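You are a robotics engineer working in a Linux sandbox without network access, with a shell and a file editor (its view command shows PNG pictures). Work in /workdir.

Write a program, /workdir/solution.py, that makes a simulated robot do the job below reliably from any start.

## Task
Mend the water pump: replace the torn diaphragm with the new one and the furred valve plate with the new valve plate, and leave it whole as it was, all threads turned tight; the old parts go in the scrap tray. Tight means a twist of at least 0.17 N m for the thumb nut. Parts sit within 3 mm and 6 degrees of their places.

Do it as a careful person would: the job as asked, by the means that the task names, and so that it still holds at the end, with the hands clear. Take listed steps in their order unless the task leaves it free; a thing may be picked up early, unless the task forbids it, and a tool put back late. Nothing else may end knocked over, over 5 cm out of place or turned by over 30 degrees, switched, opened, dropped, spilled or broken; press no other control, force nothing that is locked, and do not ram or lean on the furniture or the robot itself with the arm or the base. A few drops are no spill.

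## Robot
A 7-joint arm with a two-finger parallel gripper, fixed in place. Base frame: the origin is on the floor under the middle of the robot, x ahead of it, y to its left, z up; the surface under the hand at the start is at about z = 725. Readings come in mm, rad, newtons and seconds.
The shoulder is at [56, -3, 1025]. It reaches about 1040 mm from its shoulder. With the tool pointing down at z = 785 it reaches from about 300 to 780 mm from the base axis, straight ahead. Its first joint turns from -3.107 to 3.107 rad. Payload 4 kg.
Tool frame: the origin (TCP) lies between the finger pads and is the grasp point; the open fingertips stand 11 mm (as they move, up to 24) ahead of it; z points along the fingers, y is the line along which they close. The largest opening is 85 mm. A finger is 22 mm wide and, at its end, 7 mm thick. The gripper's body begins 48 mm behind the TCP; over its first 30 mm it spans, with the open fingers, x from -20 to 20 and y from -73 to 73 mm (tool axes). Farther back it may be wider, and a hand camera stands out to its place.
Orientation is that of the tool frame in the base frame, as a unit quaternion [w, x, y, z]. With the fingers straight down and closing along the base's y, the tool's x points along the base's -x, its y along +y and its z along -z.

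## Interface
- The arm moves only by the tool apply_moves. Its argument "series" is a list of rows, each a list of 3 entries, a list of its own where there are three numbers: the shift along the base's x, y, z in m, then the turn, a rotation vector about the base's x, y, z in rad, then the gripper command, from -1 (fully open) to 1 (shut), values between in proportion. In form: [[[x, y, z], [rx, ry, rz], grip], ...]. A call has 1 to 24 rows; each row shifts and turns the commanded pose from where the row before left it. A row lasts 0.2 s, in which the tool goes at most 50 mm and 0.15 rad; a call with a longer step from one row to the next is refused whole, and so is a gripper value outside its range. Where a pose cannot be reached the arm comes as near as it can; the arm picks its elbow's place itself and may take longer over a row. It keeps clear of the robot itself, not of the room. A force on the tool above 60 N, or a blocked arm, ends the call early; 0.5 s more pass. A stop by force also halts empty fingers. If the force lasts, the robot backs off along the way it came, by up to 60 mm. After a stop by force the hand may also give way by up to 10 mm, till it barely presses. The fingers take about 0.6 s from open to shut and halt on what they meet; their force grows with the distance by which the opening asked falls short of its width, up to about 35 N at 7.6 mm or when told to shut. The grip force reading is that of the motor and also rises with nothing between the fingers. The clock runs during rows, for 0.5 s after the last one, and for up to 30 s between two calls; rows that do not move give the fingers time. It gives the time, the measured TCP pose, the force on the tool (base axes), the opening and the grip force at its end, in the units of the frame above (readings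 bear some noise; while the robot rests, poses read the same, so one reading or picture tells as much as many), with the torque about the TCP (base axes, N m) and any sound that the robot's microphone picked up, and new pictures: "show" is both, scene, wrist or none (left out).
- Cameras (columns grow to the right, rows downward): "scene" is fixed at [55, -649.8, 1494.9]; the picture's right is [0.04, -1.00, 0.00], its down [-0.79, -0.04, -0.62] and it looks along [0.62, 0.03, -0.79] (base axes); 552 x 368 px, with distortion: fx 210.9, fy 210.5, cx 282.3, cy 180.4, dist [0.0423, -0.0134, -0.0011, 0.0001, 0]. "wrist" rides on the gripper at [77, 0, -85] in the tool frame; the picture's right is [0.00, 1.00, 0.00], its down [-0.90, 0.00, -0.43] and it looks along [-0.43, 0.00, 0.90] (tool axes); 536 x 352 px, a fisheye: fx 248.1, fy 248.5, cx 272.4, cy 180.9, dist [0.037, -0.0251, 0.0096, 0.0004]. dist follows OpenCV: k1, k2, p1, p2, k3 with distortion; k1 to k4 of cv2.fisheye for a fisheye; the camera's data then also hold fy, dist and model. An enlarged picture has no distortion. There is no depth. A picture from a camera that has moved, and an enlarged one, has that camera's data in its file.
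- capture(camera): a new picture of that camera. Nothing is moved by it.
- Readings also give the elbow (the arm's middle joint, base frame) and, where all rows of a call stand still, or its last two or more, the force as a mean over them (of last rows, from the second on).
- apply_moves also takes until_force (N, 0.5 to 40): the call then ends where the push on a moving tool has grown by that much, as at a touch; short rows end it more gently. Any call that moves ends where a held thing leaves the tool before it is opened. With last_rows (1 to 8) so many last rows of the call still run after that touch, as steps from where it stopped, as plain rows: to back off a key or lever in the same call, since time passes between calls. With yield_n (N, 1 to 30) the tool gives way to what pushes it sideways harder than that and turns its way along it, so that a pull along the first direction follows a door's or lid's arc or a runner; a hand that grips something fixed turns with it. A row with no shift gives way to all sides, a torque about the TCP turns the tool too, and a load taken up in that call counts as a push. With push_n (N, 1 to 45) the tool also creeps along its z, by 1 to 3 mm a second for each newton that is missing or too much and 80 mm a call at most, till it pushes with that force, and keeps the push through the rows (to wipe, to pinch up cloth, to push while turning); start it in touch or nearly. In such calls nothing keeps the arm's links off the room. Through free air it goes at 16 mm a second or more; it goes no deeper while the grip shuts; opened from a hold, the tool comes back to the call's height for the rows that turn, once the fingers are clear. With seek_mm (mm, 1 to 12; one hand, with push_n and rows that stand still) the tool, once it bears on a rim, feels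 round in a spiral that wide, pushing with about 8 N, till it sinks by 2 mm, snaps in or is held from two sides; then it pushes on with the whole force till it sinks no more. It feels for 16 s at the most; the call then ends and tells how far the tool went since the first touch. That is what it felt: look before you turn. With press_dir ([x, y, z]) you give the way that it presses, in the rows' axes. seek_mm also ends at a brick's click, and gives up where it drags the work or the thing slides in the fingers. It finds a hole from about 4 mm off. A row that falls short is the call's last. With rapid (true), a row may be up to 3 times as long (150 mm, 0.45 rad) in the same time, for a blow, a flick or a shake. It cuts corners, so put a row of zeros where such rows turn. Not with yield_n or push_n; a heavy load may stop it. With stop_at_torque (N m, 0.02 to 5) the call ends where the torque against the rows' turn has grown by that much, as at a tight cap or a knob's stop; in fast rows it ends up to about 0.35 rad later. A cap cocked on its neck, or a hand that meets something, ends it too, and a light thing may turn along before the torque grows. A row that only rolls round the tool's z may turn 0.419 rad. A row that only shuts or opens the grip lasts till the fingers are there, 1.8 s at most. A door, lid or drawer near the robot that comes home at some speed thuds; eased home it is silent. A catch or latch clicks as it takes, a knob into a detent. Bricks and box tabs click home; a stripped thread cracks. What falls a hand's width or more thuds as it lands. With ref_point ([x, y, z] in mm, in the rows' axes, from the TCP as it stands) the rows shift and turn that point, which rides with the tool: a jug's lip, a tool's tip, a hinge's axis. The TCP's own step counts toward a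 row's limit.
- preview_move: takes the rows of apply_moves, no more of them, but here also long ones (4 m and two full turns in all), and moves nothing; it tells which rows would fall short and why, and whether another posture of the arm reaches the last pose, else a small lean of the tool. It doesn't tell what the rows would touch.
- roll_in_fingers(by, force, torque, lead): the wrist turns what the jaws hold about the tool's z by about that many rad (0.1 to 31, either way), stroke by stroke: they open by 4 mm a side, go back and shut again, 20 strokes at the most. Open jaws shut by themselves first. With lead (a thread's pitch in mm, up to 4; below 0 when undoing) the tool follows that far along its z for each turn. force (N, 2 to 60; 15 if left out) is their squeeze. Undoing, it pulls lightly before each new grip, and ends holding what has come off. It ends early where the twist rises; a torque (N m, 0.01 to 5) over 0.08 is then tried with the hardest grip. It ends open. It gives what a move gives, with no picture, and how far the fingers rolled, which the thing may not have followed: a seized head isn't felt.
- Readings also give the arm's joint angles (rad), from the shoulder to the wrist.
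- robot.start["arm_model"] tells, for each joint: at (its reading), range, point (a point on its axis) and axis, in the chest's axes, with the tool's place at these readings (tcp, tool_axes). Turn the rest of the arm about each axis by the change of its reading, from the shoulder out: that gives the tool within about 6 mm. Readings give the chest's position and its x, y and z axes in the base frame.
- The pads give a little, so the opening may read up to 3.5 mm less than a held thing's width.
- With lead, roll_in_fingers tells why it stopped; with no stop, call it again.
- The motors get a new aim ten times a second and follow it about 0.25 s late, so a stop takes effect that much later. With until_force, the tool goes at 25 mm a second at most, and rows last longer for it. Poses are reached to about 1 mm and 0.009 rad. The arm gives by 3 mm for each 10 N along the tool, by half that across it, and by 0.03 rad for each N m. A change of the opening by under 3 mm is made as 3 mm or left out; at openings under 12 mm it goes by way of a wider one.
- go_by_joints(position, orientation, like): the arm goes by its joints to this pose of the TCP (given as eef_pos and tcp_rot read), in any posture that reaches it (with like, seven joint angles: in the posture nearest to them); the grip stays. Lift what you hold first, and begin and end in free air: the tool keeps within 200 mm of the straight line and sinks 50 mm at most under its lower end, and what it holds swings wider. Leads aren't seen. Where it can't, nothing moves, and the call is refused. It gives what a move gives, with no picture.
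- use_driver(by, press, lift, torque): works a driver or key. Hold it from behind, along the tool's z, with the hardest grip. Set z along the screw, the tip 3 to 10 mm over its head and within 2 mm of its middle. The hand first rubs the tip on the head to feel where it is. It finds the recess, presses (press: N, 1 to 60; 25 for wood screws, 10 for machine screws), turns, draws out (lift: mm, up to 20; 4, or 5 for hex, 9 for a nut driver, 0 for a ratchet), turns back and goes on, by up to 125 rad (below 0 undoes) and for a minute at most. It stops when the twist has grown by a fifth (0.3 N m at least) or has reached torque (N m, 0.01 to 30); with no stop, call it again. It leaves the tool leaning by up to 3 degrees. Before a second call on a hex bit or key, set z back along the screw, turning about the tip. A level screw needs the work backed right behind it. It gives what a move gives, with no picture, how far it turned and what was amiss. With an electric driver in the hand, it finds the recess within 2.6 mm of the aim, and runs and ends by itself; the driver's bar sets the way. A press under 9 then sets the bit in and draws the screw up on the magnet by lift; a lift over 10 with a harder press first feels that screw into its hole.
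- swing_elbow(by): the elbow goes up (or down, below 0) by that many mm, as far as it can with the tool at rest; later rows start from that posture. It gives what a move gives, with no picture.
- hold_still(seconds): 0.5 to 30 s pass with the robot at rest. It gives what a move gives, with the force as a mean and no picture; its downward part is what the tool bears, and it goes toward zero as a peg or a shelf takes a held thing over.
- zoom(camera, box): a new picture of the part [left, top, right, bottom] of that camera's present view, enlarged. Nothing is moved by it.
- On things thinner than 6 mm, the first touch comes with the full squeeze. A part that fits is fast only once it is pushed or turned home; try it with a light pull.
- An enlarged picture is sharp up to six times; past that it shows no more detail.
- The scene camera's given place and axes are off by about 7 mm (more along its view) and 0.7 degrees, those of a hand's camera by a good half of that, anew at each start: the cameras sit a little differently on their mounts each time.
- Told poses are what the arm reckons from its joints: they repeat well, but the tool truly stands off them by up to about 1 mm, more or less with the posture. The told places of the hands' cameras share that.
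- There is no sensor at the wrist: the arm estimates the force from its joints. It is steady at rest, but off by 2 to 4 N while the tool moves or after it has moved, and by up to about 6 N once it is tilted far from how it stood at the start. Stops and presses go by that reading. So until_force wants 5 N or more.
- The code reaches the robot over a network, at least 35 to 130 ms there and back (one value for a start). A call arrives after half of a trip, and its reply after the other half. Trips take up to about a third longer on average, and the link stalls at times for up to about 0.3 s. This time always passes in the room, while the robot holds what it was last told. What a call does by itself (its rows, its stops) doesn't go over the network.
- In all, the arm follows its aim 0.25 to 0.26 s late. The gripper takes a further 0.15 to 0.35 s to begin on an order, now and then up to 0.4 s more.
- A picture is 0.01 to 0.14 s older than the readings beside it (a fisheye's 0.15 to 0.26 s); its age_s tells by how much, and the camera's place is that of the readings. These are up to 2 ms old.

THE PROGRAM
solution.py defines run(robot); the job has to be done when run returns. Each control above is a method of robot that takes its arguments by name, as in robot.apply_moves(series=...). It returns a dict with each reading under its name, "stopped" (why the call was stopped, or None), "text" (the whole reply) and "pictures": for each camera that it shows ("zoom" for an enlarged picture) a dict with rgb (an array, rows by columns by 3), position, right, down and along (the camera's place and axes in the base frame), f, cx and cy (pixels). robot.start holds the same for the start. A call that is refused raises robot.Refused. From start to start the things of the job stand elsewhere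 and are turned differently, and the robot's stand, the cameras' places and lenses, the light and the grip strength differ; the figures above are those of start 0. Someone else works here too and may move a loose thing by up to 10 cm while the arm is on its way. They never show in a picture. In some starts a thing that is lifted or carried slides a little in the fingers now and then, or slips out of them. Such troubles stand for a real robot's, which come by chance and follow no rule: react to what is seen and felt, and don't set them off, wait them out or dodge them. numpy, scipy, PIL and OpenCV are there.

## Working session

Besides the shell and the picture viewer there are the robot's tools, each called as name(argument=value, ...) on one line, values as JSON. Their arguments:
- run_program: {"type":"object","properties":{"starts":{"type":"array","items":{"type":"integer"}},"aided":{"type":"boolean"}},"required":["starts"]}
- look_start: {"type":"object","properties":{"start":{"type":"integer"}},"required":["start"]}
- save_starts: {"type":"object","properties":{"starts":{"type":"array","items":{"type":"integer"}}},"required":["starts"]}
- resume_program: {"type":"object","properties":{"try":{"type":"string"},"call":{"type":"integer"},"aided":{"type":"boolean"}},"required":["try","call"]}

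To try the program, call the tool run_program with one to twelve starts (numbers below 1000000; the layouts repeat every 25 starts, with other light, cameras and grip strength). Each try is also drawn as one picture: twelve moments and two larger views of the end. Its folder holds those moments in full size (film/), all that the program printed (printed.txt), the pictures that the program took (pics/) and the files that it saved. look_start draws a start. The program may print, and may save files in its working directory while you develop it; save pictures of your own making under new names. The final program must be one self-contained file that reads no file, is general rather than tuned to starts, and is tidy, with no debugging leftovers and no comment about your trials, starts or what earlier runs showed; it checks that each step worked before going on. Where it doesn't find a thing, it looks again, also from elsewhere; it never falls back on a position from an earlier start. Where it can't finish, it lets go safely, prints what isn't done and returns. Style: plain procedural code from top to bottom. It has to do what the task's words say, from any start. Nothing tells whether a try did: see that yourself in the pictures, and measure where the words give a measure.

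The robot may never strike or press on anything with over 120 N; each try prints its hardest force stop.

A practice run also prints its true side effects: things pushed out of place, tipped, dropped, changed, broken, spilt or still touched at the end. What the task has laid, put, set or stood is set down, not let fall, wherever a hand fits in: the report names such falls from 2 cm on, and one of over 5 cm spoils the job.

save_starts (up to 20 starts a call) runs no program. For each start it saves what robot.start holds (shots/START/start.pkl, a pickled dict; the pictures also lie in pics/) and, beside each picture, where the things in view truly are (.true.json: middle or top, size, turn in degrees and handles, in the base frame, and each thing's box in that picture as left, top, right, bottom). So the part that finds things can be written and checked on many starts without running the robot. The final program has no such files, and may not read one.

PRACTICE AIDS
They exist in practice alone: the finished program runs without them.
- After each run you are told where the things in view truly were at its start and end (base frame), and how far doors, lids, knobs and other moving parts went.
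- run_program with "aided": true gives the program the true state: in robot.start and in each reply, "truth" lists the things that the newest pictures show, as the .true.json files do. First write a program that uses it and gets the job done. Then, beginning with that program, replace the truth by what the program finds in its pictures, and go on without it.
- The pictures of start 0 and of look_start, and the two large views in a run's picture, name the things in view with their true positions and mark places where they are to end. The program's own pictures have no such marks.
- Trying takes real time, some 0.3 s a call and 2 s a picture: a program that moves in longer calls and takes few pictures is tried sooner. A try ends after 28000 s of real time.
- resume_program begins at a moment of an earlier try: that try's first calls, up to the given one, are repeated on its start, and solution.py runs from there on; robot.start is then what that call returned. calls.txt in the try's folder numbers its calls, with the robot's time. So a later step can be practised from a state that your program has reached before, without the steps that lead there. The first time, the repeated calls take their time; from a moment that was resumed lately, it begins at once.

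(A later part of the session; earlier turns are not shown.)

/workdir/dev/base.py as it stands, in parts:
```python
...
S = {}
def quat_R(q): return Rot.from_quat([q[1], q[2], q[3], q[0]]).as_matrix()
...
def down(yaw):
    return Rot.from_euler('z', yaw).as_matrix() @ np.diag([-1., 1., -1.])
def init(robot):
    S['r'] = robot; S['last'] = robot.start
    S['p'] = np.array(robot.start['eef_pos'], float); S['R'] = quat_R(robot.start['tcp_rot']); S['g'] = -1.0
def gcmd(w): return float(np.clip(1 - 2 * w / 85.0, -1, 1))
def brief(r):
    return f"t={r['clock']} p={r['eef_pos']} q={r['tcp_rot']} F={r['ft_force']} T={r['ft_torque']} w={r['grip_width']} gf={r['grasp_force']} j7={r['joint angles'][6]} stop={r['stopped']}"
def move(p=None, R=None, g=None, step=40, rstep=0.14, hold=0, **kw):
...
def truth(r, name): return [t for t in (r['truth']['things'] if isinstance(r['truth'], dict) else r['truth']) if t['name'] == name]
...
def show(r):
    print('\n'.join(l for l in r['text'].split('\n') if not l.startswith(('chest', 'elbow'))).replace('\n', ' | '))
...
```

run_program(starts=[0,2], aided=true)

```text
start 0: the program ran to its end; ended at 121 s after 35 calls; force stops 0; side effects: none; picture: runs/005_start0/film.png
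truly, at the start (base frame, mm): new diaphragm middle [389.0, -599.0, 730.0], turned -156.0 degrees; new valve plate middle [450.0, -671.0, 731.0], turned -175.0 degrees; pump head middle [470.0, -499.0, 832.0], turned -135.0 degrees; thumb nut middle [470.0, -456.0, 852.0], turned -135.0 degrees; thumb nut middle [513.0, -499.0, 852.0], turned -135.0 degrees; thumb nut middle [428.0, -499.0, 852.0], turned -135.0 degrees; thumb nut middle [470.0, -541.0, 852.0], turned -135.0 degrees; scrap top [258.0, -711.0, 729.0], turned -135.0 degrees; pump motor middle [470.0, -499.0, 788.0], turned -135.0 degrees
truly, at the end (base frame, mm): new diaphragm middle [389.0, -599.0, 730.0], turned -156.0 degrees; new valve plate middle [450.0, -671.0, 731.0], turned -175.0 degrees; pump head middle [470.0, -499.0, 832.0], turned -135.0 degrees; thumb nut middle [470.0, -456.0, 852.0], turned -135.0 degrees; thumb nut middle [513.0, -498.0, 852.0], turned -135.0 degrees; thumb nut middle [428.0, -499.0, 858.0], turned 22.0 degrees; thumb nut middle [470.0, -541.0, 852.0], turned -135.0 degrees; scrap top [258.0, -711.0, 729.0], turned -135.0 degrees; pump motor middle [470.0, -499.0, 788.0], turned -135.0 degrees; scrap tray middle [258.0, -711.0, 739.0], turned -135.0 degrees; leaflet middle [606.0, -813.0, 858.0], turned -139.0 degrees
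 -499.0, 858.0], -65.0, 0)]
    t=82.3 p=[427.9, -498.8, 890.6] q=[0.001, 0.276, 0.961, 0.002] F=[-0.1, 0.0, 1.2] T=[-0.04, 0.02, 0.07] w=33.2 gf=0.0 j7=-2.295 stop=None [([428.0, -499.0, 858.0], -65.0, 0)] 162
6 t=84.6 p=[427.2, -499.7, 894.2] q=[0.001, 0.032, 0.999, 0.002] F=[-1.8, 3.0, 1.0] T=[-0.53, -0.22, 0.12] w=0.0 gf=25.0 j7=-1.932 stop=stopped in row 3: the held thing left the tool; the commanded pose is now the measured one [([428.0, -499.0, 858.0], -51.0, 0)] 168
   up t=86.0 p=[427.2, -499.5, 897.2] q=[0.001, 0.032, 0.999, 0.002] F=[-1.9, -0.6, -1.1] T=[-0.08, -0.18, 0.06] w=0.0 gf=25.1 j7=-1.934 stop=None [([428.0, -499.0, 858.0], -51.0, 0)]
   dn t=87.0 p=[427.2, -499.7, 894.2] q=[0.001, 0.032, 0.999, 0.002] F=[-2.2, -2.5, 0.8] T=[0.12, -0.23, 0.13] w=0.0 gf=25.7 j7=-1.93 stop=None [([428.0, -499.0, 858.0], -51.0, 0)]
    t=90.7 p=[427.5, -499.4, 893.5] q=[0.002, 0.671, 0.741, 0.001] F=[-1.1, -0.9, 1.5] T=[-0.03, -0.18, 0.09] w=32.9 gf=0.0 j7=-3.058 stop=None [([428.0, -499.0, 858.0], -49.0, 0)] 175
7 t=96.8 p=[427.7, -500.2, 895.6] q=[0.002, 0.916, 0.401, 0.0] F=[-1.3, -1.1, 1.4] T=[0.09, -0.15, 0.05] w=0.0 gf=28.0 j7=1.335 stop=None [([428.0, -499.0, 858.0], 20.0, 0)] 187
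   up t=98.2 p=[427.8, -499.6, 898.8] q=[0.002, 0.917, 0.4, 0.0] F=[-0.8, -2.2, 1.8] T=[0.25, -0.01, 0.02] w=0.0 gf=27.8 j7=1.333 stop=None [([428.0, -499.0, 858.0], 20.0, 0)]
   dn t=99.2 p=[426.6, -499.9, 895.0] q=[0.002, 0.917, 0.4, 0.0] F=[-1.8, -0.4, 1.4] T=[0.01, -0.18, 0.1] w=0.0 gf=28.3 j7=1.332 stop=None [([428.0, -499.0, 858.0], 20.0, 0)]
    t=105.4 p=[427.5, -499.2, 895.7] q=[0.003, 0.671, 0.741, -0.001] F=[0.1, -2.3, 1.3] T=[0.23, 0.05, 0.03] w=32.9 gf=0.0 j7=-3.058 stop=None [([428.0, -499.0, 858.0], 20.0, 0)] 193
8 t=111.4 p=[427.3, -499.9, 895.9] q=[0.003, 0.917, 0.4, -0.001] F=[-0.2, -1.7, 1.7] T=[0.06, 0.02, 0.13] w=0.0 gf=28.8 j7=1.312 stop=None [([428.0, -499.0, 858.0], 22.0, 0)] 198
   up t=112.8 p=[427.3, -499.8, 899.3] q=[0.003, 0.917, 0.398, -0.001] F=[-1.2, -0.4, -0.9] T=[-0.13, -0.14, 0.05] w=0.0 gf=27.9 j7=1.314 stop=None [([428.0, -499.0, 858.0], 22.0, 0)]
   dn t=113.8 p=[427.3, -499.8, 896.2] q=[0.003, 0.917, 0.398, -0.001] F=[0.6, -0.7, 0.2] T=[-0.1, 0.1, 0.1] w=0.0 gf=28.0 j7=1.312 stop=None [([428.0, -499.0, 858.0], 22.0, 0)]
    t=120.6 p=[427.4, -498.6, 896.4] q=[0.001, 0.672, 0.74, -0.001] F=[0.2, -0.8, 0.7] T=[0.01, 0.15, 0.06] w=32.9 gf=0.1 j7=-3.063 stop=None [([428.0, -499.0, 858.0], 22.0, 0)] 204
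[([428.0, -499.0, 858.0], 22.0, 0)]

start 2: the program ran to its end; ended at 120 s after 34 calls; force stops 0; side effects: none; picture: runs/005_start2/film.png
truly, at the start (base frame, mm): new diaphragm middle [216.0, -585.0, 730.0], turned 72.0 degrees; new valve plate middle [177.0, -472.0, 731.0], turned -108.0 degrees; pump head middle [329.0, -499.0, 832.0], turned -135.0 degrees; thumb nut middle [329.0, -456.0, 852.0], turned -135.0 degrees; thumb nut middle [371.0, -499.0, 852.0], turned -135.0 degrees; thumb nut middle [286.0, -499.0, 852.0], turned -135.0 degrees; thumb nut middle [329.0, -541.0, 852.0], turned -135.0 degrees; scrap top [117.0, -711.0, 729.0], turned -135.0 degrees; scrap tray middle [117.0, -711.0, 739.0], turned -135.0 degrees; pump motor middle [329.0, -499.0, 788.0], turned -135.0 degrees
truly, at the end (base frame, mm): new diaphragm middle [216.0, -585.0, 730.0], turned 72.0 degrees; new valve plate middle [177.0, -472.0, 731.0], turned -108.0 degrees; pump head middle [329.0, -498.0, 832.0], turned -135.0 degrees; thumb nut middle [329.0, -456.0, 852.0], turned -135.0 degrees; thumb nut middle [371.0, -498.0, 852.0], turned -135.0 degrees; thumb nut middle [287.0, -499.0, 858.0], turned 128.0 degrees; thumb nut middle [329.0, -541.0, 852.0], turned -135.0 degrees; scrap top [117.0, -711.0, 729.0], turned -135.0 degrees; pump motor middle [329.0, -498.0, 788.0], turned -135.0 degrees; leaflet middle [381.0, -761.0, 858.0], turned -137.0 degrees; scrap tray middle [117.0, -711.0, 739.0], turned -135.0 degrees
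-2.6, 1.8, -0.9] T=[-0.45, 0.34, 0.05] w=24.4 gf=44.4 j7=2.039 stop=None [([286.0, -498.0, 858.0], -79.0, 0)]
    t=78.9 p=[286.4, -498.8, 889.9] q=[0.002, 0.356, 0.934, 0.0] F=[0.5, 2.0, 0.6] T=[-0.41, 0.01, -0.03] w=33.3 gf=0.0 j7=-2.091 stop=None [([286.0, -498.0, 858.0], -79.0, 0)] 165
6 t=84.5 p=[286.4, -499.4, 892.2] q=[0.001, 0.708, 0.706, 0.0] F=[-2.1, 0.9, -0.7] T=[-0.22, 0.12, -0.04] w=24.7 gf=43.7 j7=2.082 stop=None [([287.0, -498.0, 860.0], -129.0, 0)] 183
   up t=85.9 p=[286.7, -499.3, 894.0] q=[0.0, 0.709, 0.705, 0.0] F=[-0.6, 1.0, -1.4] T=[-0.29, 0.04, -0.14] w=24.7 gf=43.5 j7=2.082 stop=None [([287.0, -498.0, 862.0], -129.0, 0)]
   dn t=86.8 p=[286.4, -499.3, 891.4] q=[0.0, 0.709, 0.705, 0.0] F=[-0.6, 1.6, 0.3] T=[-0.37, -0.01, 0.1] w=24.4 gf=44.3 j7=2.08 stop=None [([287.0, -498.0, 859.0], -130.0, 1)]
    t=92.5 p=[286.9, -499.0, 891.8] q=[-0.001, 0.357, 0.934, 0.0] F=[1.5, 0.7, 0.8] T=[-0.22, 0.31, 0.05] w=33.5 gf=0.1 j7=-2.061 stop=None [([287.0, -498.0, 858.0], -132.0, 0)] 195
7 t=98.0 p=[286.1, -498.9, 892.5] q=[-0.001, 0.709, 0.705, 0.002] F=[0.1, 3.8, 0.8] T=[-0.31, 0.22, 0.07] w=24.7 gf=43.8 j7=2.047 stop=None [([286.0, -498.0, 861.0], 179.0, 3)] 210
   up t=99.3 p=[286.2, -498.6, 895.1] q=[0.001, 0.71, 0.704, 0.002] F=[1.5, 1.8, -0.4] T=[-0.33, 0.27, -0.04] w=24.7 gf=43.8 j7=2.044 stop=None [([286.0, -498.0, 863.0], 179.0, 2)]
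   dn t=100.3 p=[286.2, -499.0, 892.2] q=[0.001, 0.71, 0.704, 0.002] F=[2.1, 1.0, 0.5] T=[-0.39, 0.41, 0.0] w=24.7 gf=43.8 j7=2.042 stop=None [([286.0, -498.0, 860.0], 179.0, 2)]
    t=106.0 p=[286.4, -498.8, 892.3] q=[0.001, 0.358, 0.934, -0.001] F=[2.2, 1.5, 0.1] T=[-0.24, 0.27, 0.12] w=33.5 gf=0.1 j7=-2.101 stop=None [([286.0, -499.0, 858.0], 175.0, 0)] 219
8 t=111.7 p=[286.2, -498.9, 893.9] q=[0.002, 0.709, 0.705, -0.001] F=[1.0, 3.9, 0.5] T=[-0.52, 0.13, 0.08] w=24.7 gf=43.8 j7=2.079 stop=None [([286.0, -498.0, 861.0], 128.0, 2)] 235
   up t=113.0 p=[286.6, -498.6, 896.3] q=[0.002, 0.71, 0.704, -0.001] F=[1.3, 2.7, -0.6] T=[-0.49, 0.11, -0.03] w=24.7 gf=43.5 j7=2.077 stop=None [([287.0, -498.0, 863.0], 128.0, 2)]
   dn t=114.0 p=[286.6, -498.5, 893.4] q=[0.002, 0.71, 0.704, -0.001] F=[0.7, 2.2, 0.2] T=[-0.45, 0.05, 0.19] w=24.7 gf=43.6 j7=2.075 stop=None [([287.0, -498.0, 860.0], 128.0, 2)]
    t=119.7 p=[287.1, -498.5, 893.9] q=[0.0, 0.356, 0.934, 0.0] F=[0.6, 0.8, -0.6] T=[-0.29, 0.29, 0.03] w=33.5 gf=0.0 j7=-2.065 stop=None [([287.0, -499.0, 858.0], 128.0, 0)] 244
[([287.0, -499.0, 858.0], 128.0, 0)]
```

```bash
cd /workdir; ls runs; cat runs/005*/printed.txt
```

```text
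002_start1
003_start0
004_start0
005_start0
005_start2
clock: 1.8 | eef_pos: [428.0, -499.2, 929.9] | tcp_rot: [-0.001, 0.0, 1.0, 0.002] | ft_force: [-0.1, -1.0, 2.1] | ft_torque: [0.08, 0.11, 0.01] | grip_width: 34.7 | grasp_force: 0.0 | joint angles: [-0.934, 0.843, 0.012, 0.937, -0.009, 1.367, -2.199] | joints allow a turn about the tool's z of: [1.047, -5.76]
   goto [-0.3 -0.3  0.3] [-0.0058  0.0016  0.0018] 3.2 None
   goto [-0.3  0.3 -0.7] [0.0025 0.0014 0.0024] 4.0 None
   goto [-0.2 -0.4  0.5] [ 0.0044  0.0008 -0.0059] 4.8 None
clock: 4.8 | eef_pos: [427.4, -499.4, 900.5] | tcp_rot: [-0.001, 0.275, 0.962, 0.002] | ft_force: [-1.4, -0.2, 0.7] | ft_torque: [-0.03, -0.19, 0.02] | grip_width: 34.7 | grasp_force: 0.0 | joint angles: [-0.876, 0.862, 0.15, 0.998, -0.12, 1.293, -2.691] | joints allow a turn about the tool's z of: [0.524, -6.283]
   goto [0.3 0.5 0.6] [-0.0063 -0.0003  0.0024] 5.7 None
   goto [ 0.2 -0.2 -1.4] [-0.0058  0.0016  0.0024] 6.5 None
   goto [0.1 0.2 0.9] [ 0.0036 -0.0093  0.0024] 7.3 None
clock: 7.3 | eef_pos: [427.7, -498.8, 883.4] | tcp_rot: [0.004, 0.271, 0.963, 0.003] | ft_force: [-1.3, 0.0, 1.2] | ft_torque: [-0.14, -0.29, 0.11] | grip_width: 34.7 | grasp_force: 0.1 | joint angles: [-0.878, 0.871, 0.147, 1.037, -0.127, 1.241, -2.676] | joints allow a turn about the tool's z of: [0.524, -6.283]
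0 t=13.9 p=[427.6, -498.5, 884.4] q=[0.002, 0.644, 0.765, 0.004] F=[-0.5, 3.0, 1.0] T=[0.01, -0.05, 0.07] w=24.5 gf=34.8 j7=2.234 stop=None [([428.0, -499.0, 853.0], 176.0, 0)] 29
    t=19.8 p=[427.6, -498.5, 885.2] q=[0.002, 0.275, 0.961, 0.003] F=[-0.4, -0.5, 1.9] T=[0.04, -0.08, 0.05] w=33.2 gf=0.0 j7=-2.323 stop=None [([428.0, -499.0, 853.0], 176.0, 0)] 35
1 t=25.9 p=[427.5, -498.1, 885.7] q=[0.004, 0.643, 0.766, 0.002] F=[-2.1, 4.7, 0.2] T=[-0.23, -0.29, 0.01] w=24.8 gf=34.9 j7=2.175 stop=None [([428.0, -499.0, 854.0], 128.0, 0)] 55
    t=32.3 p=[427.8, -499.2, 886.2] q=[0.002, 0.277, 0.961, 0.002] F=[-1.1, -0.4, 1.7] T=[-0.05, -0.22, 0.1] w=32.9 gf=0.0 j7=-2.295 stop=None [([428.0, -499.0, 854.0], 128.0, 0)] 61
2 t=38.2 p=[427.7, -498.9, 886.5] q=[0.003, 0.643, 0.765, 0.002] F=[-3.1, 0.7, 0.9] T=[0.01, -0.47, 0.03] w=24.5 gf=34.7 j7=2.206 stop=None [([428.0, -499.0, 855.0], 81.0, 0)] 82
    t=44.2 p=[427.7, -498.8, 887.0] q=[0.002, 0.274, 0.962, 0.002] F=[-0.9, -0.2, 0.8] T=[-0.09, -0.1, -0.02] w=33.5 gf=0.2 j7=-2.26 stop=None [([428.0, -499.0, 855.0], 81.0, 0)] 86
3 t=50.1 p=[427.7, -498.7, 888.0] q=[0.002, 0.645, 0.764, 0.004] F=[0.2, 0.0, -1.9] T=[0.05, -0.09, 0.06] w=24.8 gf=34.8 j7=2.176 stop=None [([428.0, -499.0, 856.0], 32.0, 0)] 103
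    t=55.9 p=[427.7, -499.0, 889.2] q=[0.001, 0.276, 0.961, 0.002] F=[0.4, -0.4, 1.3] T=[0.0, 0.1, 0.19] w=33.5 gf=0.0 j7=-2.309 stop=None [([428.0, -499.0, 856.0], 32.0, 0)] 108
4 t=61.9 p=[427.4, -498.6, 889.7] q=[0.002, 0.644, 0.765, 0.003] F=[0.7, -0.7, 1.9] T=[0.05, 0.04, 0.14] w=24.8 gf=34.8 j7=2.18 stop=None [([428.0, -499.0, 857.0], -16.0, 0)] 125
    t=67.8 p=[427.6, -499.0, 889.6] q=[0.002, 0.276, 0.961, 0.004] F=[1.0, -0.7, 3.2] T=[0.0, 0.12, -0.01] w=33.5 gf=0.0 j7=-2.307 stop=None [([428.0, -499.0, 857.0], -16.0, 0)] 130
5 t=73.7 p=[427.7, -498.5, 890.6] q=[0.003, 0.645, 0.764, 0.004] F=[-0.2, 3.2, 0.8] T=[-0.32, -0.23, 0.07] w=23.9 gf=34.6 j7=2.238 stop=None [([428.0, -499.0, 858.0], -65.0, 0)] 149
   up t=75.1 p=[427.7, -498.4, 890.6] q=[0.003, 0.645, 0.764, 0.003] F=[-0.9, 1.5, -7.3] T=[-0.32, -0.31, 0.12] w=23.9 gf=35.1 j7=2.239 stop=None [([428.0, -499.0, 858.0], -65.0, 0)]
   dn t=76.2 p=[427.7, -498.4, 890.6] q=[0.003, 0.645, 0.764, 0.003] F=[-2.1, 2.1, -3.7] T=[-0.29, -0.27, 0.12] w=23.9 gf=34.9 j7=2.239 stop=None [([428.0, -499.0, 858.0], -65.0, 0)]
    t=82.3 p=[427.9, -498.8, 890.6] q=[0.001, 0.276, 0.961, 0.002] F=[-0.1, 0.0, 1.2] T=[-0.04, 0.02, 0.07] w=33.2 gf=0.0 j7=-2.295 stop=None [([428.0, -499.0, 858.0], -65.0, 0)] 162
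6 t=84.6 p=[427.2, -499.7, 894.2] q=[0.001, 0.032, 0.999, 0.002] F=[-1.8, 3.0, 1.0] T=[-0.53, -0.22, 0.12] w=0.0 gf=25.0 j7=-1.932 stop=stopped in row 3: the held thing left the tool; the commanded pose is now the measured one [([428.0, -499.0, 858.0], -51.0, 0)] 168
   up t=86.0 p=[427.2, -499.5, 897.2] q=[0.001, 0.032, 0.999, 0.002] F=[-1.9, -0.6, -1.1] T=[-0.08, -0.18, 0.06] w=0.0 gf=25.1 j7=-1.934 stop=None [([428.0, -499.0, 858.0], -51.0, 0)]
   dn t=87.0 p=[427.2, -499.7, 894.2] q=[0.001, 0.032, 0.999, 0.002] F=[-2.2, -2.5, 0.8] T=[0.12, -0.23, 0.13] w=0.0 gf=25.7 j7=-1.93 stop=None [([428.0, -499.0, 858.0], -51.0, 0)]
    t=90.7 p=[427.5, -499.4, 893.5] q=[0.002, 0.671, 0.741, 0.001] F=[-1.1, -0.9, 1.5] T=[-0.03, -0.18, 0.09] w=32.9 gf=0.0 j7=-3.058 stop=None [([428.0, -499.0, 858.0], -49.0, 0)] 175
7 t=96.8 p=[427.7, -500.2, 895.6] q=[0.002, 0.916, 0.401, 0.0] F=[-1.3, -1.1, 1.4] T=[0.09, -0.15, 0.05] w=0.0 gf=28.0 j7=1.335 stop=None [([428.0, -499.0, 858.0], 20.0, 0)] 187
   up t=98.2 p=[427.8, -499.6, 898.8] q=[0.002, 0.917, 0.4, 0.0] F=[-0.8, -2.2, 1.8] T=[0.25, -0.01, 0.02] w=0.0 gf=27.8 j7=1.333 stop=None [([428.0, -499.0, 858.0], 20.0, 0)]
   dn t=99.2 p=[426.6, -499.9, 895.0] q=[0.002, 0.917, 0.4, 0.0] F=[-1.8, -0.4, 1.4] T=[0.01, -0.18, 0.1] w=0.0 gf=28.3 j7=1.332 stop=None [([428.0, -499.0, 858.0], 20.0, 0)]
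    t=105.4 p=[427.5, -499.2, 895.7] q=[0.003, 0.671, 0.741, -0.001] F=[0.1, -2.3, 1.3] T=[0.23, 0.05, 0.03] w=32.9 gf=0.0 j7=-3.058 stop=None [([428.0, -499.0, 858.0], 20.0, 0)] 193
8 t=111.4 p=[427.3, -499.9, 895.9] q=[0.003, 0.917, 0.4, -0.001] F=[-0.2, -1.7, 1.7] T=[0.06, 0.02, 0.13] w=0.0 gf=28.8 j7=1.312 stop=None [([428.0, -499.0, 858.0], 22.0, 0)] 198
   up t=112.8 p=[427.3, -499.8, 899.3] q=[0.003, 0.917, 0.398, -0.001] F=[-1.2, -0.4, -0.9] T=[-0.13, -0.14, 0.05] w=0.0 gf=27.9 j7=1.314 stop=None [([428.0, -499.0, 858.0], 22.0, 0)]
   dn t=113.8 p=[427.3, -499.8, 896.2] q=[0.003, 0.917, 0.398, -0.001] F=[0.6, -0.7, 0.2] T=[-0.1, 0.1, 0.1] w=0.0 gf=28.0 j7=1.312 stop=None [([428.0, -499.0, 858.0], 22.0, 0)]
    t=120.6 p=[427.4, -498.6, 896.4] q=[0.001, 0.672, 0.74, -0.001] F=[0.2, -0.8, 0.7] T=[0.01, 0.15, 0.06] w=32.9 gf=0.1 j7=-3.063 stop=None [([428.0, -499.0, 858.0], 22.0, 0)] 204
[([428.0, -499.0, 858.0], 22.0, 0)]
clock: 3.1 | eef_pos: [285.9, -498.7, 930.8] | tcp_rot: [-0.001, 0.002, 1.0, -0.001] | ft_force: [2.2, 1.4, -0.7] | ft_torque: [-0.35, 0.36, -0.01] | grip_width: 35.6 | grasp_force: 0.0 | joint angles: [-1.178, 0.656, -0.058, 1.302, 0.04, 1.183, -2.026] | joints allow a turn about the tool's z of: [1.745, -5.76]
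   goto [ 0.5 -0.1 -0.3] [-0.0014 -0.0037  0.0046] 4.9 None
   goto [ 0.7  0.  -0.4] [-0.0014 -0.0037 -0.0062] 6.5 None
   goto [-0.6 -0.6 -0.5] [ 0.0063 -0.0003  0.0046] 7.2 None
clock: 7.2 | eef_pos: [286.0, -499.6, 899.5] | tcp_rot: [-0.001, 0.352, 0.936, 0.003] | ft_force: [-0.2, 0.1, 0.3] | ft_torque: [0.0, 0.07, 0.02] | grip_width: 35.6 | grasp_force: 0.1 | joint angles: [-1.068, 0.693, 0.147, 1.342, -0.106, 1.121, -2.634] | joints allow a turn about the tool's z of: [1.047, -6.283]
   goto [0.3 0.2 0.9] [-0.0049  0.004   0.0027] 8.0 None
   goto [ 0.   0.  -0.2] [-0.0014 -0.0037 -0.0062] 8.8 None
clock: 8.8 | eef_pos: [286.6, -499.0, 882.3] | tcp_rot: [0.002, 0.357, 0.934, 0.0] | ft_force: [0.9, 1.9, 1.1] | ft_torque: [-0.26, 0.26, 0.04] | grip_width: 35.6 | grasp_force: 0.1 | joint angles: [-1.079, 0.705, 0.122, 1.379, -0.094, 1.061, -2.653] | joints allow a turn about the tool's z of: [1.047, -6.283]
0 t=14.9 p=[286.1, -499.5, 882.8] q=[0.001, 0.71, 0.705, -0.001] F=[-0.4, -0.8, -2.9] T=[-0.51, 0.42, -0.06] w=23.9 gf=43.6 j7=2.004 stop=None [([286.0, -498.0, 853.0], 166.0, 0)] 31
    t=20.5 p=[286.9, -498.7, 883.3] q=[0.001, 0.357, 0.934, 0.001] F=[-0.5, 1.8, 0.9] T=[-0.4, 0.03, 0.05] w=33.3 gf=0.1 j7=-2.096 stop=None [([286.0, -498.0, 853.0], 166.0, 0)] 37
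1 t=26.1 p=[285.9, -499.3, 884.0] q=[0.0, 0.709, 0.705, -0.001] F=[-1.1, 0.3, -3.4] T=[-0.28, 0.37, 0.01] w=24.7 gf=43.6 j7=2.039 stop=None [([286.0, -498.0, 854.0], 117.0, 0)] 57
    t=31.6 p=[287.4, -498.5, 885.0] q=[0.0, 0.358, 0.934, -0.001] F=[0.0, -0.9, 0.0] T=[-0.04, 0.1, -0.03] w=32.8 gf=0.1 j7=-2.063 stop=None [([286.0, -498.0, 854.0], 117.0, 0)] 62
2 t=37.3 p=[286.2, -499.2, 885.4] q=[-0.001, 0.709, 0.705, -0.001] F=[-2.3, 0.6, 0.0] T=[-0.15, 0.16, 0.03] w=24.4 gf=43.7 j7=2.082 stop=None [([286.0, -498.0, 855.0], 70.0, 0)] 81
    t=42.9 p=[287.0, -498.9, 885.9] q=[0.001, 0.356, 0.934, -0.002] F=[-0.5, 1.7, 0.9] T=[-0.35, -0.08, -0.02] w=33.5 gf=0.1 j7=-2.025 stop=None [([286.0, -498.0, 855.0], 70.0, 0)] 86
3 t=48.6 p=[286.0, -499.2, 886.2] q=[-0.001, 0.708, 0.706, 0.0] F=[-0.7, 1.0, -3.4] T=[-0.32, 0.33, -0.07] w=24.4 gf=43.7 j7=2.046 stop=None [([286.0, -498.0, 856.0], 17.0, 0)] 105
    t=54.1 p=[287.1, -498.4, 887.8] q=[0.002, 0.359, 0.933, -0.001] F=[-0.6, 1.3, 0.1] T=[-0.33, -0.05, 0.0] w=33.3 gf=0.0 j7=-2.08 stop=None [([286.0, -498.0, 856.0], 17.0, 0)] 110
4 t=59.7 p=[285.9, -499.6, 887.9] q=[0.001, 0.71, 0.705, -0.001] F=[0.0, 0.7, 0.2] T=[-0.22, 0.48, -0.04] w=24.7 gf=43.9 j7=2.04 stop=None [([286.0, -498.0, 857.0], -32.0, 0)] 128
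    t=65.2 p=[286.3, -498.6, 888.2] q=[-0.001, 0.358, 0.934, 0.0] F=[0.2, 1.5, 1.1] T=[-0.21, 0.04, -0.1] w=33.5 gf=0.1 j7=-2.082 stop=None [([286.0, -498.0, 857.0], -32.0, 0)] 133
5 t=71.0 p=[285.9, -499.3, 889.4] q=[0.0, 0.709, 0.705, -0.001] F=[-2.1, 2.1, -0.5] T=[-0.47, 0.37, 0.08] w=24.4 gf=44.0 j7=2.04 stop=None [([286.0, -498.0, 858.0], -79.0, 0)] 152
   up t=72.4 p=[285.9, -499.4, 889.4] q=[0.0, 0.71, 0.704, 0.0] F=[-2.0, 0.8, -6.0] T=[-0.48, 0.3, 0.06] w=24.4 gf=43.5 j7=2.039 stop=None [([286.0, -498.0, 858.0], -79.0, 0)]
   dn t=73.3 p=[285.9, -499.3, 889.4] q=[0.001, 0.71, 0.704, -0.001] F=[-2.6, 1.8, -0.9] T=[-0.45, 0.34, 0.05] w=24.4 gf=44.4 j7=2.039 stop=None [([286.0, -498.0, 858.0], -79.0, 0)]
    t=78.9 p=[286.4, -498.8, 889.9] q=[0.002, 0.356, 0.934, 0.0] F=[0.5, 2.0, 0.6] T=[-0.41, 0.01, -0.03] w=33.3 gf=0.0 j7=-2.091 stop=None [([286.0, -498.0, 858.0], -79.0, 0)] 165
6 t=84.5 p=[286.4, -499.4, 892.2] q=[0.001, 0.708, 0.706, 0.0] F=[-2.1, 0.9, -0.7] T=[-0.22, 0.12, -0.04] w=24.7 gf=43.7 j7=2.082 stop=None [([287.0, -498.0, 860.0], -129.0, 0)] 183
   up t=85.9 p=[286.7, -499.3, 894.0] q=[0.0, 0.709, 0.705, 0.0] F=[-0.6, 1.0, -1.4] T=[-0.29, 0.04, -0.14] w=24.7 gf=43.5 j7=2.082 stop=None [([287.0, -498.0, 862.0], -129.0, 0)]
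   dn t=86.8 p=[286.4, -499.3, 891.4] q=[0.0, 0.709, 0.705, 0.0] F=[-0.6, 1.6, 0.3] T=[-0.37, -0.01, 0.1] w=24.4 gf=44.3 j7=2.08 stop=None [([287.0, -498.0, 859.0], -130.0, 1)]
    t=92.5 p=[286.9, -499.0, 891.8] q=[-0.001, 0.357, 0.934, 0.0] F=[1.5, 0.7, 0.8] T=[-0.22, 0.31, 0.05] w=33.5 gf=0.1 j7=-2.061 stop=None [([287.0, -498.0, 858.0], -132.0, 0)] 195
7 t=98.0 p=[286.1, -498.9, 892.5] q=[-0.001, 0.709, 0.705, 0.002] F=[0.1, 3.8, 0.8] T=[-0.31, 0.22, 0.07] w=24.7 gf=43.8 j7=2.047 stop=None [([286.0, -498.0, 861.0], 179.0, 3)] 210
   up t=99.3 p=[286.2, -498.6, 895.1] q=[0.001, 0.71, 0.704, 0.002] F=[1.5, 1.8, -0.4] T=[-0.33, 0.27, -0.04] w=24.7 gf=43.8 j7=2.044 stop=None [([286.0, -498.0, 863.0], 179.0, 2)]
   dn t=100.3 p=[286.2, -499.0, 892.2] q=[0.001, 0.71, 0.704, 0.002] F=[2.1, 1.0, 0.5] T=[-0.39, 0.41, 0.0] w=24.7 gf=43.8 j7=2.042 stop=None [([286.0, -498.0, 860.0], 179.0, 2)]
    t=106.0 p=[286.4, -498.8, 892.3] q=[0.001, 0.358, 0.934, -0.001] F=[2.2, 1.5, 0.1] T=[-0.24, 0.27, 0.12] w=33.5 gf=0.1 j7=-2.101 stop=None [([286.0, -499.0, 858.0], 175.0, 0)] 219
8 t=111.7 p=[286.2, -498.9, 893.9] q=[0.002, 0.709, 0.705, -0.001] F=[1.0, 3.9, 0.5] T=[-0.52, 0.13, 0.08] w=24.7 gf=43.8 j7=2.079 stop=None [([286.0, -498.0, 861.0], 128.0, 2)] 235
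   up t=113.0 p=[286.6, -498.6, 896.3] q=[0.002, 0.71, 0.704, -0.001] F=[1.3, 2.7, -0.6] T=[-0.49, 0.11, -0.03] w=24.7 gf=43.5 j7=2.077 stop=None [([287.0, -498.0, 863.0], 128.0, 2)]
   dn t=114.0 p=[286.6, -498.5, 893.4] q=[0.002, 0.71, 0.704, -0.001] F=[0.7, 2.2, 0.2] T=[-0.45, 0.05, 0.19] w=24.7 gf=43.6 j7=2.075 stop=None [([287.0, -498.0, 860.0], 128.0, 2)]
    t=119.7 p=[287.1, -498.5, 893.9] q=[0.0, 0.356, 0.934, 0.0] F=[0.6, 0.8, -0.6] T=[-0.29, 0.29, 0.03] w=33.5 gf=0.0 j7=-2.065 stop=None [([287.0, -499.0, 858.0], 128.0, 0)] 244
[([287.0, -499.0, 858.0], 128.0, 0)]
```

```bash
cd /workdir; cat >> dev/base.py <<'EOF'
_LOG = open('log.txt', 'w')
def print(*a):
    _LOG.write(' '.join(str(x) for x in a) + '\n'); _LOG.flush()
EOF
cat > dev/e4.py <<'EOF'
def run(robot):
    init(robot); S['scene'] = robot.start['pictures']['scene']; t0 = time.time()
    P = np.mean([t['centre'] for t in truth(robot.start, 'pump head')], 0); P[2] = 900
    def err(r): return np.round(np.array(r['eef_pos']) - S['p'], 1).tolist(), np.round(1000 * Rot.from_matrix(quat_R(r['tcp_rot']) @ S['R'].T).as_rotvec()).tolist()
    r = move(P + [0, 0, 40], down(np.radians(45)), g=gcmd(25)); print(err(r))
    r = move(P); print(err(r))
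    for i in range(3):
        r = robot.hold_still(seconds=1); print('hold', err(r))
    for i in range(2):
        r = move(hold=2); print('zero', err(r))
    for ax in range(3):
        for sg in [1] * 5 + [-1] * 6:
            d = np.zeros(3); d[ax] = 0.4 * sg
            r = move(S['p'] + d); print(ax, np.round(S['p'] - P, 1), np.round(np.array(r['eef_pos']) - P, 1), err(r))
    r = move(P + [0, 0, -12]); print(brief(r))
    r = move(P + [0, 0, -28], step=1, until_force=6); show(r)
    r = robot.hold_still(seconds=1); print(brief(r))
    r = move(S['p'] + [0, 0, 6]); print(brief(r))
    r = move(g=1); print(brief(r))
    r = move(P + [0, 0, -28], step=1, until_force=6); show(r)
    r = move(S['p'] + [0, 0, 6]); print(brief(r))
    r = move(P + [0, 0, -28], step=3, until_force=6); show(r)
    r = move(S['p'] + [0, 0, 30]); print(brief(r)); print(time.time() - t0)
EOF
cat dev/base.py dev/e4.py > solution.py
```

```text
(no output)
```

run_program(starts=[0,2], aided=true)

```text
start 0: the program ran to its end; ended at 51 s after 49 calls; force stops 0; side effects: none; picture: runs/006_start0/film.png
truly, at the start (base frame, mm): new diaphragm middle [389.0, -599.0, 730.0], turned -156.0 degrees; new valve plate middle [450.0, -671.0, 731.0], turned -175.0 degrees; pump head middle [470.0, -499.0, 832.0], turned -135.0 degrees; thumb nut middle [470.0, -456.0, 852.0], turned -135.0 degrees; thumb nut middle [513.0, -499.0, 852.0], turned -135.0 degrees; thumb nut middle [428.0, -499.0, 852.0], turned -135.0 degrees; thumb nut middle [470.0, -541.0, 852.0], turned -135.0 degrees; scrap top [258.0, -711.0, 729.0], turned -135.0 degrees; pump motor middle [470.0, -499.0, 788.0], turned -135.0 degrees
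truly, at the end (base frame, mm): new diaphragm middle [389.0, -599.0, 730.0], turned -156.0 degrees; new valve plate middle [450.0, -671.0, 731.0], turned -175.0 degrees; pump head middle [470.0, -499.0, 832.0], turned -135.0 degrees; thumb nut middle [470.0, -456.0, 852.0], turned -135.0 degrees; thumb nut middle [513.0, -499.0, 852.0], turned -135.0 degrees; thumb nut middle [428.0, -499.0, 852.0], turned -135.0 degrees; thumb nut middle [470.0, -541.0, 852.0], turned -135.0 degrees; scrap top [258.0, -711.0, 729.0], turned -135.0 degrees; pump motor middle [470.0, -499.0, 788.0], turned -135.0 degrees; scrap tray middle [258.0, -711.0, 739.0], turned -135.0 degrees; leaflet middle [606.0, -813.0, 858.0], turned -139.0 degrees

start 2: the program ran to its end; ended at 50 s after 49 calls; force stops 0; side effects: none; picture: runs/006_start2/film.png
truly, at the start (base frame, mm): new diaphragm middle [216.0, -585.0, 730.0], turned 72.0 degrees; new valve plate middle [177.0, -472.0, 731.0], turned -108.0 degrees; pump head middle [329.0, -499.0, 832.0], turned -135.0 degrees; thumb nut middle [329.0, -456.0, 852.0], turned -135.0 degrees; thumb nut middle [371.0, -499.0, 852.0], turned -135.0 degrees; thumb nut middle [286.0, -499.0, 852.0], turned -135.0 degrees; thumb nut middle [329.0, -541.0, 852.0], turned -135.0 degrees; scrap top [117.0, -711.0, 729.0], turned -135.0 degrees; scrap tray middle [117.0, -711.0, 739.0], turned -135.0 degrees; pump motor middle [329.0, -499.0, 788.0], turned -135.0 degrees
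truly, at the end (base frame, mm): new diaphragm middle [216.0, -585.0, 730.0], turned 72.0 degrees; new valve plate middle [177.0, -472.0, 731.0], turned -108.0 degrees; pump head middle [329.0, -499.0, 832.0], turned -135.0 degrees; thumb nut middle [329.0, -456.0, 852.0], turned -135.0 degrees; thumb nut middle [371.0, -499.0, 852.0], turned -135.0 degrees; thumb nut middle [286.0, -499.0, 852.0], turned -135.0 degrees; thumb nut middle [329.0, -541.0, 852.0], turned -135.0 degrees; scrap top [117.0, -711.0, 729.0], turned -135.0 degrees; pump motor middle [329.0, -499.0, 788.0], turned -135.0 degrees; leaflet middle [381.0, -761.0, 858.0], turned -137.0 degrees; scrap tray middle [117.0, -711.0, 739.0], turned -135.0 degrees
```

```bash
cd /workdir; cat runs/006_start0/log.txt; tail -n 10 runs/006_start2/log.txt | cut -c1-200
```

```text
([0.7, -0.4, -0.5], [1.0, 3.0, 3.0])
([0.4, -0.8, 1.9], [-3.0, 1.0, 0.0])
hold ([-0.1, -0.7, 0.1], [-1.0, 2.0, 0.0])
hold ([-0.1, -0.7, 0.0], [-1.0, 2.0, 0.0])
hold ([-0.1, -0.7, 0.0], [-1.0, 2.0, 0.0])
zero ([-0.1, -0.7, 0.0], [-1.0, 2.0, 0.0])
zero ([-0.1, -0.7, 0.0], [-1.0, 2.0, 0.0])
0 [0.4 0.  0. ] [ 1.1 -0.2  0.2] ([0.7, -0.2, 0.2], [-1.0, 2.0, 0.0])
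0 [0.8 0.  0. ] [ 1.  -0.3  0.1] ([0.2, -0.3, 0.1], [-1.0, 2.0, 0.0])
0 [1.2 0.  0. ] [ 1.  -0.3  0.1] ([-0.2, -0.3, 0.1], [-1.0, 2.0, 0.0])
0 [1.6 0.  0. ] [ 1.9 -0.4  0.1] ([0.3, -0.4, 0.1], [-1.0, 2.0, 0.0])
0 [2. 0. 0.] [ 1.7 -0.4  0. ] ([-0.3, -0.4, 0.0], [-1.0, 2.0, 0.0])
0 [1.6 0.  0. ] [ 1.8 -0.4  0. ] ([0.2, -0.4, 0.0], [-1.0, 2.0, 0.0])
0 [1.2 0.  0. ] [ 1.8 -0.4  0. ] ([0.6, -0.4, 0.0], [-1.0, 2.0, 0.0])
0 [0.8 0.  0. ] [ 0.7 -0.4 -0.2] ([-0.1, -0.4, -0.2], [-1.0, 2.0, -1.0])
0 [0.4 0.  0. ] [ 0.9 -0.3  0. ] ([0.5, -0.3, 0.0], [-1.0, 2.0, 0.0])
0 [0. 0. 0.] [-0.3 -0.4  0.1] ([-0.3, -0.4, 0.1], [-1.0, 2.0, -1.0])
0 [-0.4  0.   0. ] [-0.2 -0.4  0.2] ([0.2, -0.4, 0.2], [-1.0, 2.0, 0.0])
1 [-0.4  0.4  0. ] [-0.2 -0.4  0.2] ([0.2, -0.8, 0.2], [-1.0, 2.0, 0.0])
1 [-0.4  0.8  0. ] [-0.1  0.7  0. ] ([0.3, -0.1, 0.0], [-1.0, 2.0, 0.0])
1 [-0.4  1.2  0. ] [-0.2  0.6  0. ] ([0.2, -0.6, 0.0], [-1.0, 2.0, 0.0])
1 [-0.4  1.6  0. ] [-0.2  0.7 -0.1] ([0.2, -0.9, -0.1], [-1.0, 2.0, 0.0])
1 [-0.4  2.   0. ] [-0.1  1.5  0.4] ([0.3, -0.5, 0.4], [-1.0, 2.0, 0.0])
1 [-0.4  1.6  0. ] [-0.1  1.4  0.2] ([0.3, -0.2, 0.2], [-1.0, 2.0, 0.0])
1 [-0.4  1.2  0. ] [-0.4  0.5 -0.2] ([0.0, -0.7, -0.2], [-1.0, 2.0, -1.0])
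1 [-0.4  0.8  0. ] [-0.3  0.6 -0.1] ([0.1, -0.2, -0.1], [-1.0, 2.0, 0.0])
1 [-0.4  0.4  0. ] [-0.3  0.5 -0.1] ([0.1, 0.1, -0.1], [-1.0, 2.0, 0.0])
1 [-0.4  0.   0. ] [-0.1 -0.4 -0.1] ([0.3, -0.4, -0.1], [-1.0, 2.0, -1.0])
1 [-0.4 -0.4  0. ] [-0.1 -0.3  0. ] ([0.3, 0.1, 0.0], [-1.0, 2.0, 0.0])
2 [-0.4 -0.4  0.4] [-0.1 -0.3  0. ] ([0.3, 0.1, -0.4], [-1.0, 2.0, 0.0])
2 [-0.4 -0.4  0.8] [-0.1 -0.3  0. ] ([0.3, 0.1, -0.8], [-1.0, 2.0, 0.0])
2 [-0.4 -0.4  1.2] [-0.1 -0.4  0.9] ([0.3, 0.0, -0.3], [-1.0, 2.0, 0.0])
2 [-0.4 -0.4  1.6] [-0.1 -0.4  0.8] ([0.3, 0.0, -0.8], [-1.0, 2.0, 0.0])
2 [-0.4 -0.4  2. ] [-0.2 -0.3  2. ] ([0.2, 0.1, 0.0], [-1.0, 2.0, 0.0])
2 [-0.4 -0.4  1.6] [ 0.  -0.4  1.2] ([0.4, 0.0, -0.4], [-1.0, 2.0, 0.0])
2 [-0.4 -0.4  1.2] [ 0.  -0.4  1. ] ([0.4, 0.0, -0.2], [-1.0, 2.0, 0.0])
2 [-0.4 -0.4  0.8] [ 0.  -0.4  1.1] ([0.4, 0.0, 0.3], [-1.0, 2.0, 0.0])
2 [-0.4 -0.4  0.4] [-0.2 -0.3  0.2] ([0.2, 0.1, -0.2], [-1.0, 2.0, 0.0])
2 [-0.4 -0.4  0. ] [-0.2 -0.3  0.2] ([0.2, 0.1, 0.2], [-1.0, 2.0, 0.0])
2 [-0.4 -0.4 -0.4] [-0.2 -0.4 -1. ] ([0.2, 0.0, -0.6], [-1.0, 2.0, 0.0])
t=38.3 p=[469.9, -499.4, 888.1] q=[-0.001, -0.382, 0.924, 0.0] F=[-2.2, -1.3, 1.4] T=[0.09, -0.3, 0.02] w=25.1 gf=0.0 j7=-1.529 stop=None
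clock: 40.8 | eef_pos: [470.1, -499.8, 880.6] | tcp_rot: [-0.001, -0.382, 0.924, 0.0] | ft_force: [0.4, 0.3, 3.8] | ft_torque: [-0.12, 0.03, 0.11] | grip_width: 25.1 | grasp_force: 0.0 | joint angles: [-0.934, 0.956, -0.133, 0.871, 0.113, 1.319, -1.529] | joints allow a turn about the tool's z of: [1.745, -4.887] | stopped in row 9: the force on the tool changed by as much as was asked; the commanded pose now lies on the row's line, as far along as the tool got
t=42.4 p=[470.1, -499.8, 880.6] q=[-0.001, -0.383, 0.924, 0.0] F=[0.3, 0.4, 3.4] T=[-0.13, 0.03, 0.12] w=25.1 gf=0.1 j7=-1.529 stop=None
t=43.2 p=[470.0, -499.5, 886.6] q=[-0.001, -0.382, 0.924, 0.0] F=[-1.1, 1.3, 1.4] T=[-0.3, -0.23, 0.04] w=25.1 gf=0.0 j7=-1.527 stop=None
t=44.5 p=[470.0, -499.6, 886.5] q=[-0.001, -0.382, 0.924, 0.0] F=[-1.0, 1.2, 1.3] T=[-0.28, -0.22, 0.04] w=0.0 gf=26.3 j7=-1.527 stop=None
clock: 47.6 | eef_pos: [470.3, -498.9, 880.6] | tcp_rot: [0.0, -0.383, 0.924, -0.002] | ft_force: [0.5, -0.2, 1.5] | ft_torque: [-0.09, 0.06, 0.12] | grip_width: 0.0 | grasp_force: 26.8 | joint angles: [-0.932, 0.951, -0.129, 0.885, 0.11, 1.307, -1.527] | joints allow a turn about the tool's z of: [1.745, -4.887] | stopped in row 12: the force on the tool changed by as much as was asked; the commanded pose now lies on the row's line, as far along as the tool got
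t=48.4 p=[469.9, -498.6, 886.7] q=[0.0, -0.383, 0.924, -0.002] F=[-0.6, -0.2, 0.8] T=[-0.05, -0.01, -0.04] w=0.0 gf=26.5 j7=-1.527 stop=None
clock: 50.0 | eef_pos: [470.2, -498.8, 880.8] | tcp_rot: [0.0, -0.383, 0.924, -0.002] | ft_force: [-0.7, -0.6, 2.4] | ft_torque: [-0.02, -0.08, -0.03] | grip_width: 0.0 | grasp_force: 26.5 | joint angles: [-0.93, 0.951, -0.126, 0.885, 0.106, 1.307, -1.525] | joints allow a turn about the tool's z of: [1.745, -4.887] | stopped in row 5: the force on the tool changed by as much as was asked; the commanded pose now lies on the row's line, as far along as the tool got
t=50.8 p=[469.7, -498.0, 910.9] q=[-0.001, -0.383, 0.924, -0.001] F=[-2.0, 0.2, -0.4] T=[-0.13, -0.32, -0.11] w=0.0 gf=26.2 j7=-1.52 stop=None
83.76126170158386
t=37.7 p=[329.2, -499.3, 887.8] q=[0.0, -0.382, 0.924, -0.001] F=[0.6, 0.8, 0.6] T=[-0.22, 0.16, 0.02] w=24.4 gf=0.1 j7=-1.391 stop=None
clock: 40.8 | eef_pos: [329.1, -499.4, 880.8] | tcp_rot: [0.0, -0.382, 0.924, 0.0] | ft_force: [0.1, 2.1, 1.8] | ft_torque: [-0.35, 0.08, 0.12] | grip_width: 24.4 | grasp_force: 0.3 | joint angles: [-
t=42.3 p=[329.1, -499.4, 880.9] q=[0.0, -0.382, 0.924, 0.0] F=[0.0, 1.8, 1.4] T=[-0.3, 0.07, 0.13] w=24.4 gf=0.4 j7=-1.391 stop=None
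t=43.1 p=[328.9, -498.9, 886.4] q=[0.0, -0.382, 0.924, -0.001] F=[0.2, 2.0, -0.6] T=[-0.31, 0.08, -0.2] w=24.4 gf=0.0 j7=-1.389 stop=None
t=44.2 p=[328.9, -498.9, 886.3] q=[0.0, -0.382, 0.924, -0.001] F=[0.1, 2.4, -0.6] T=[-0.35, 0.08, -0.21] w=0.0 gf=34.6 j7=-1.389 stop=None
clock: 46.6 | eef_pos: [329.1, -499.0, 880.9] | tcp_rot: [0.0, -0.382, 0.924, 0.0] | ft_force: [-0.1, 2.0, 1.9] | ft_torque: [-0.36, 0.01, 0.1] | grip_width: 0.0 | grasp_force: 35.5 | joint angles: [-
t=47.4 p=[329.0, -498.9, 886.9] q=[0.0, -0.382, 0.924, -0.001] F=[-0.1, 2.3, -0.2] T=[-0.32, 0.02, -0.1] w=0.0 gf=35.0 j7=-1.388 stop=None
clock: 48.8 | eef_pos: [328.7, -499.1, 880.9] | tcp_rot: [0.0, -0.382, 0.924, 0.0] | ft_force: [0.1, 1.2, 1.7] | ft_torque: [-0.26, 0.07, -0.01] | grip_width: 0.0 | grasp_force: 33.9 | joint angles: [
t=49.5 p=[328.5, -499.0, 911.0] q=[0.0, -0.382, 0.924, -0.001] F=[0.7, 0.6, 0.1] T=[-0.25, 0.01, 0.06] w=0.0 gf=35.0 j7=-1.375 stop=None
72.72407937049866
```

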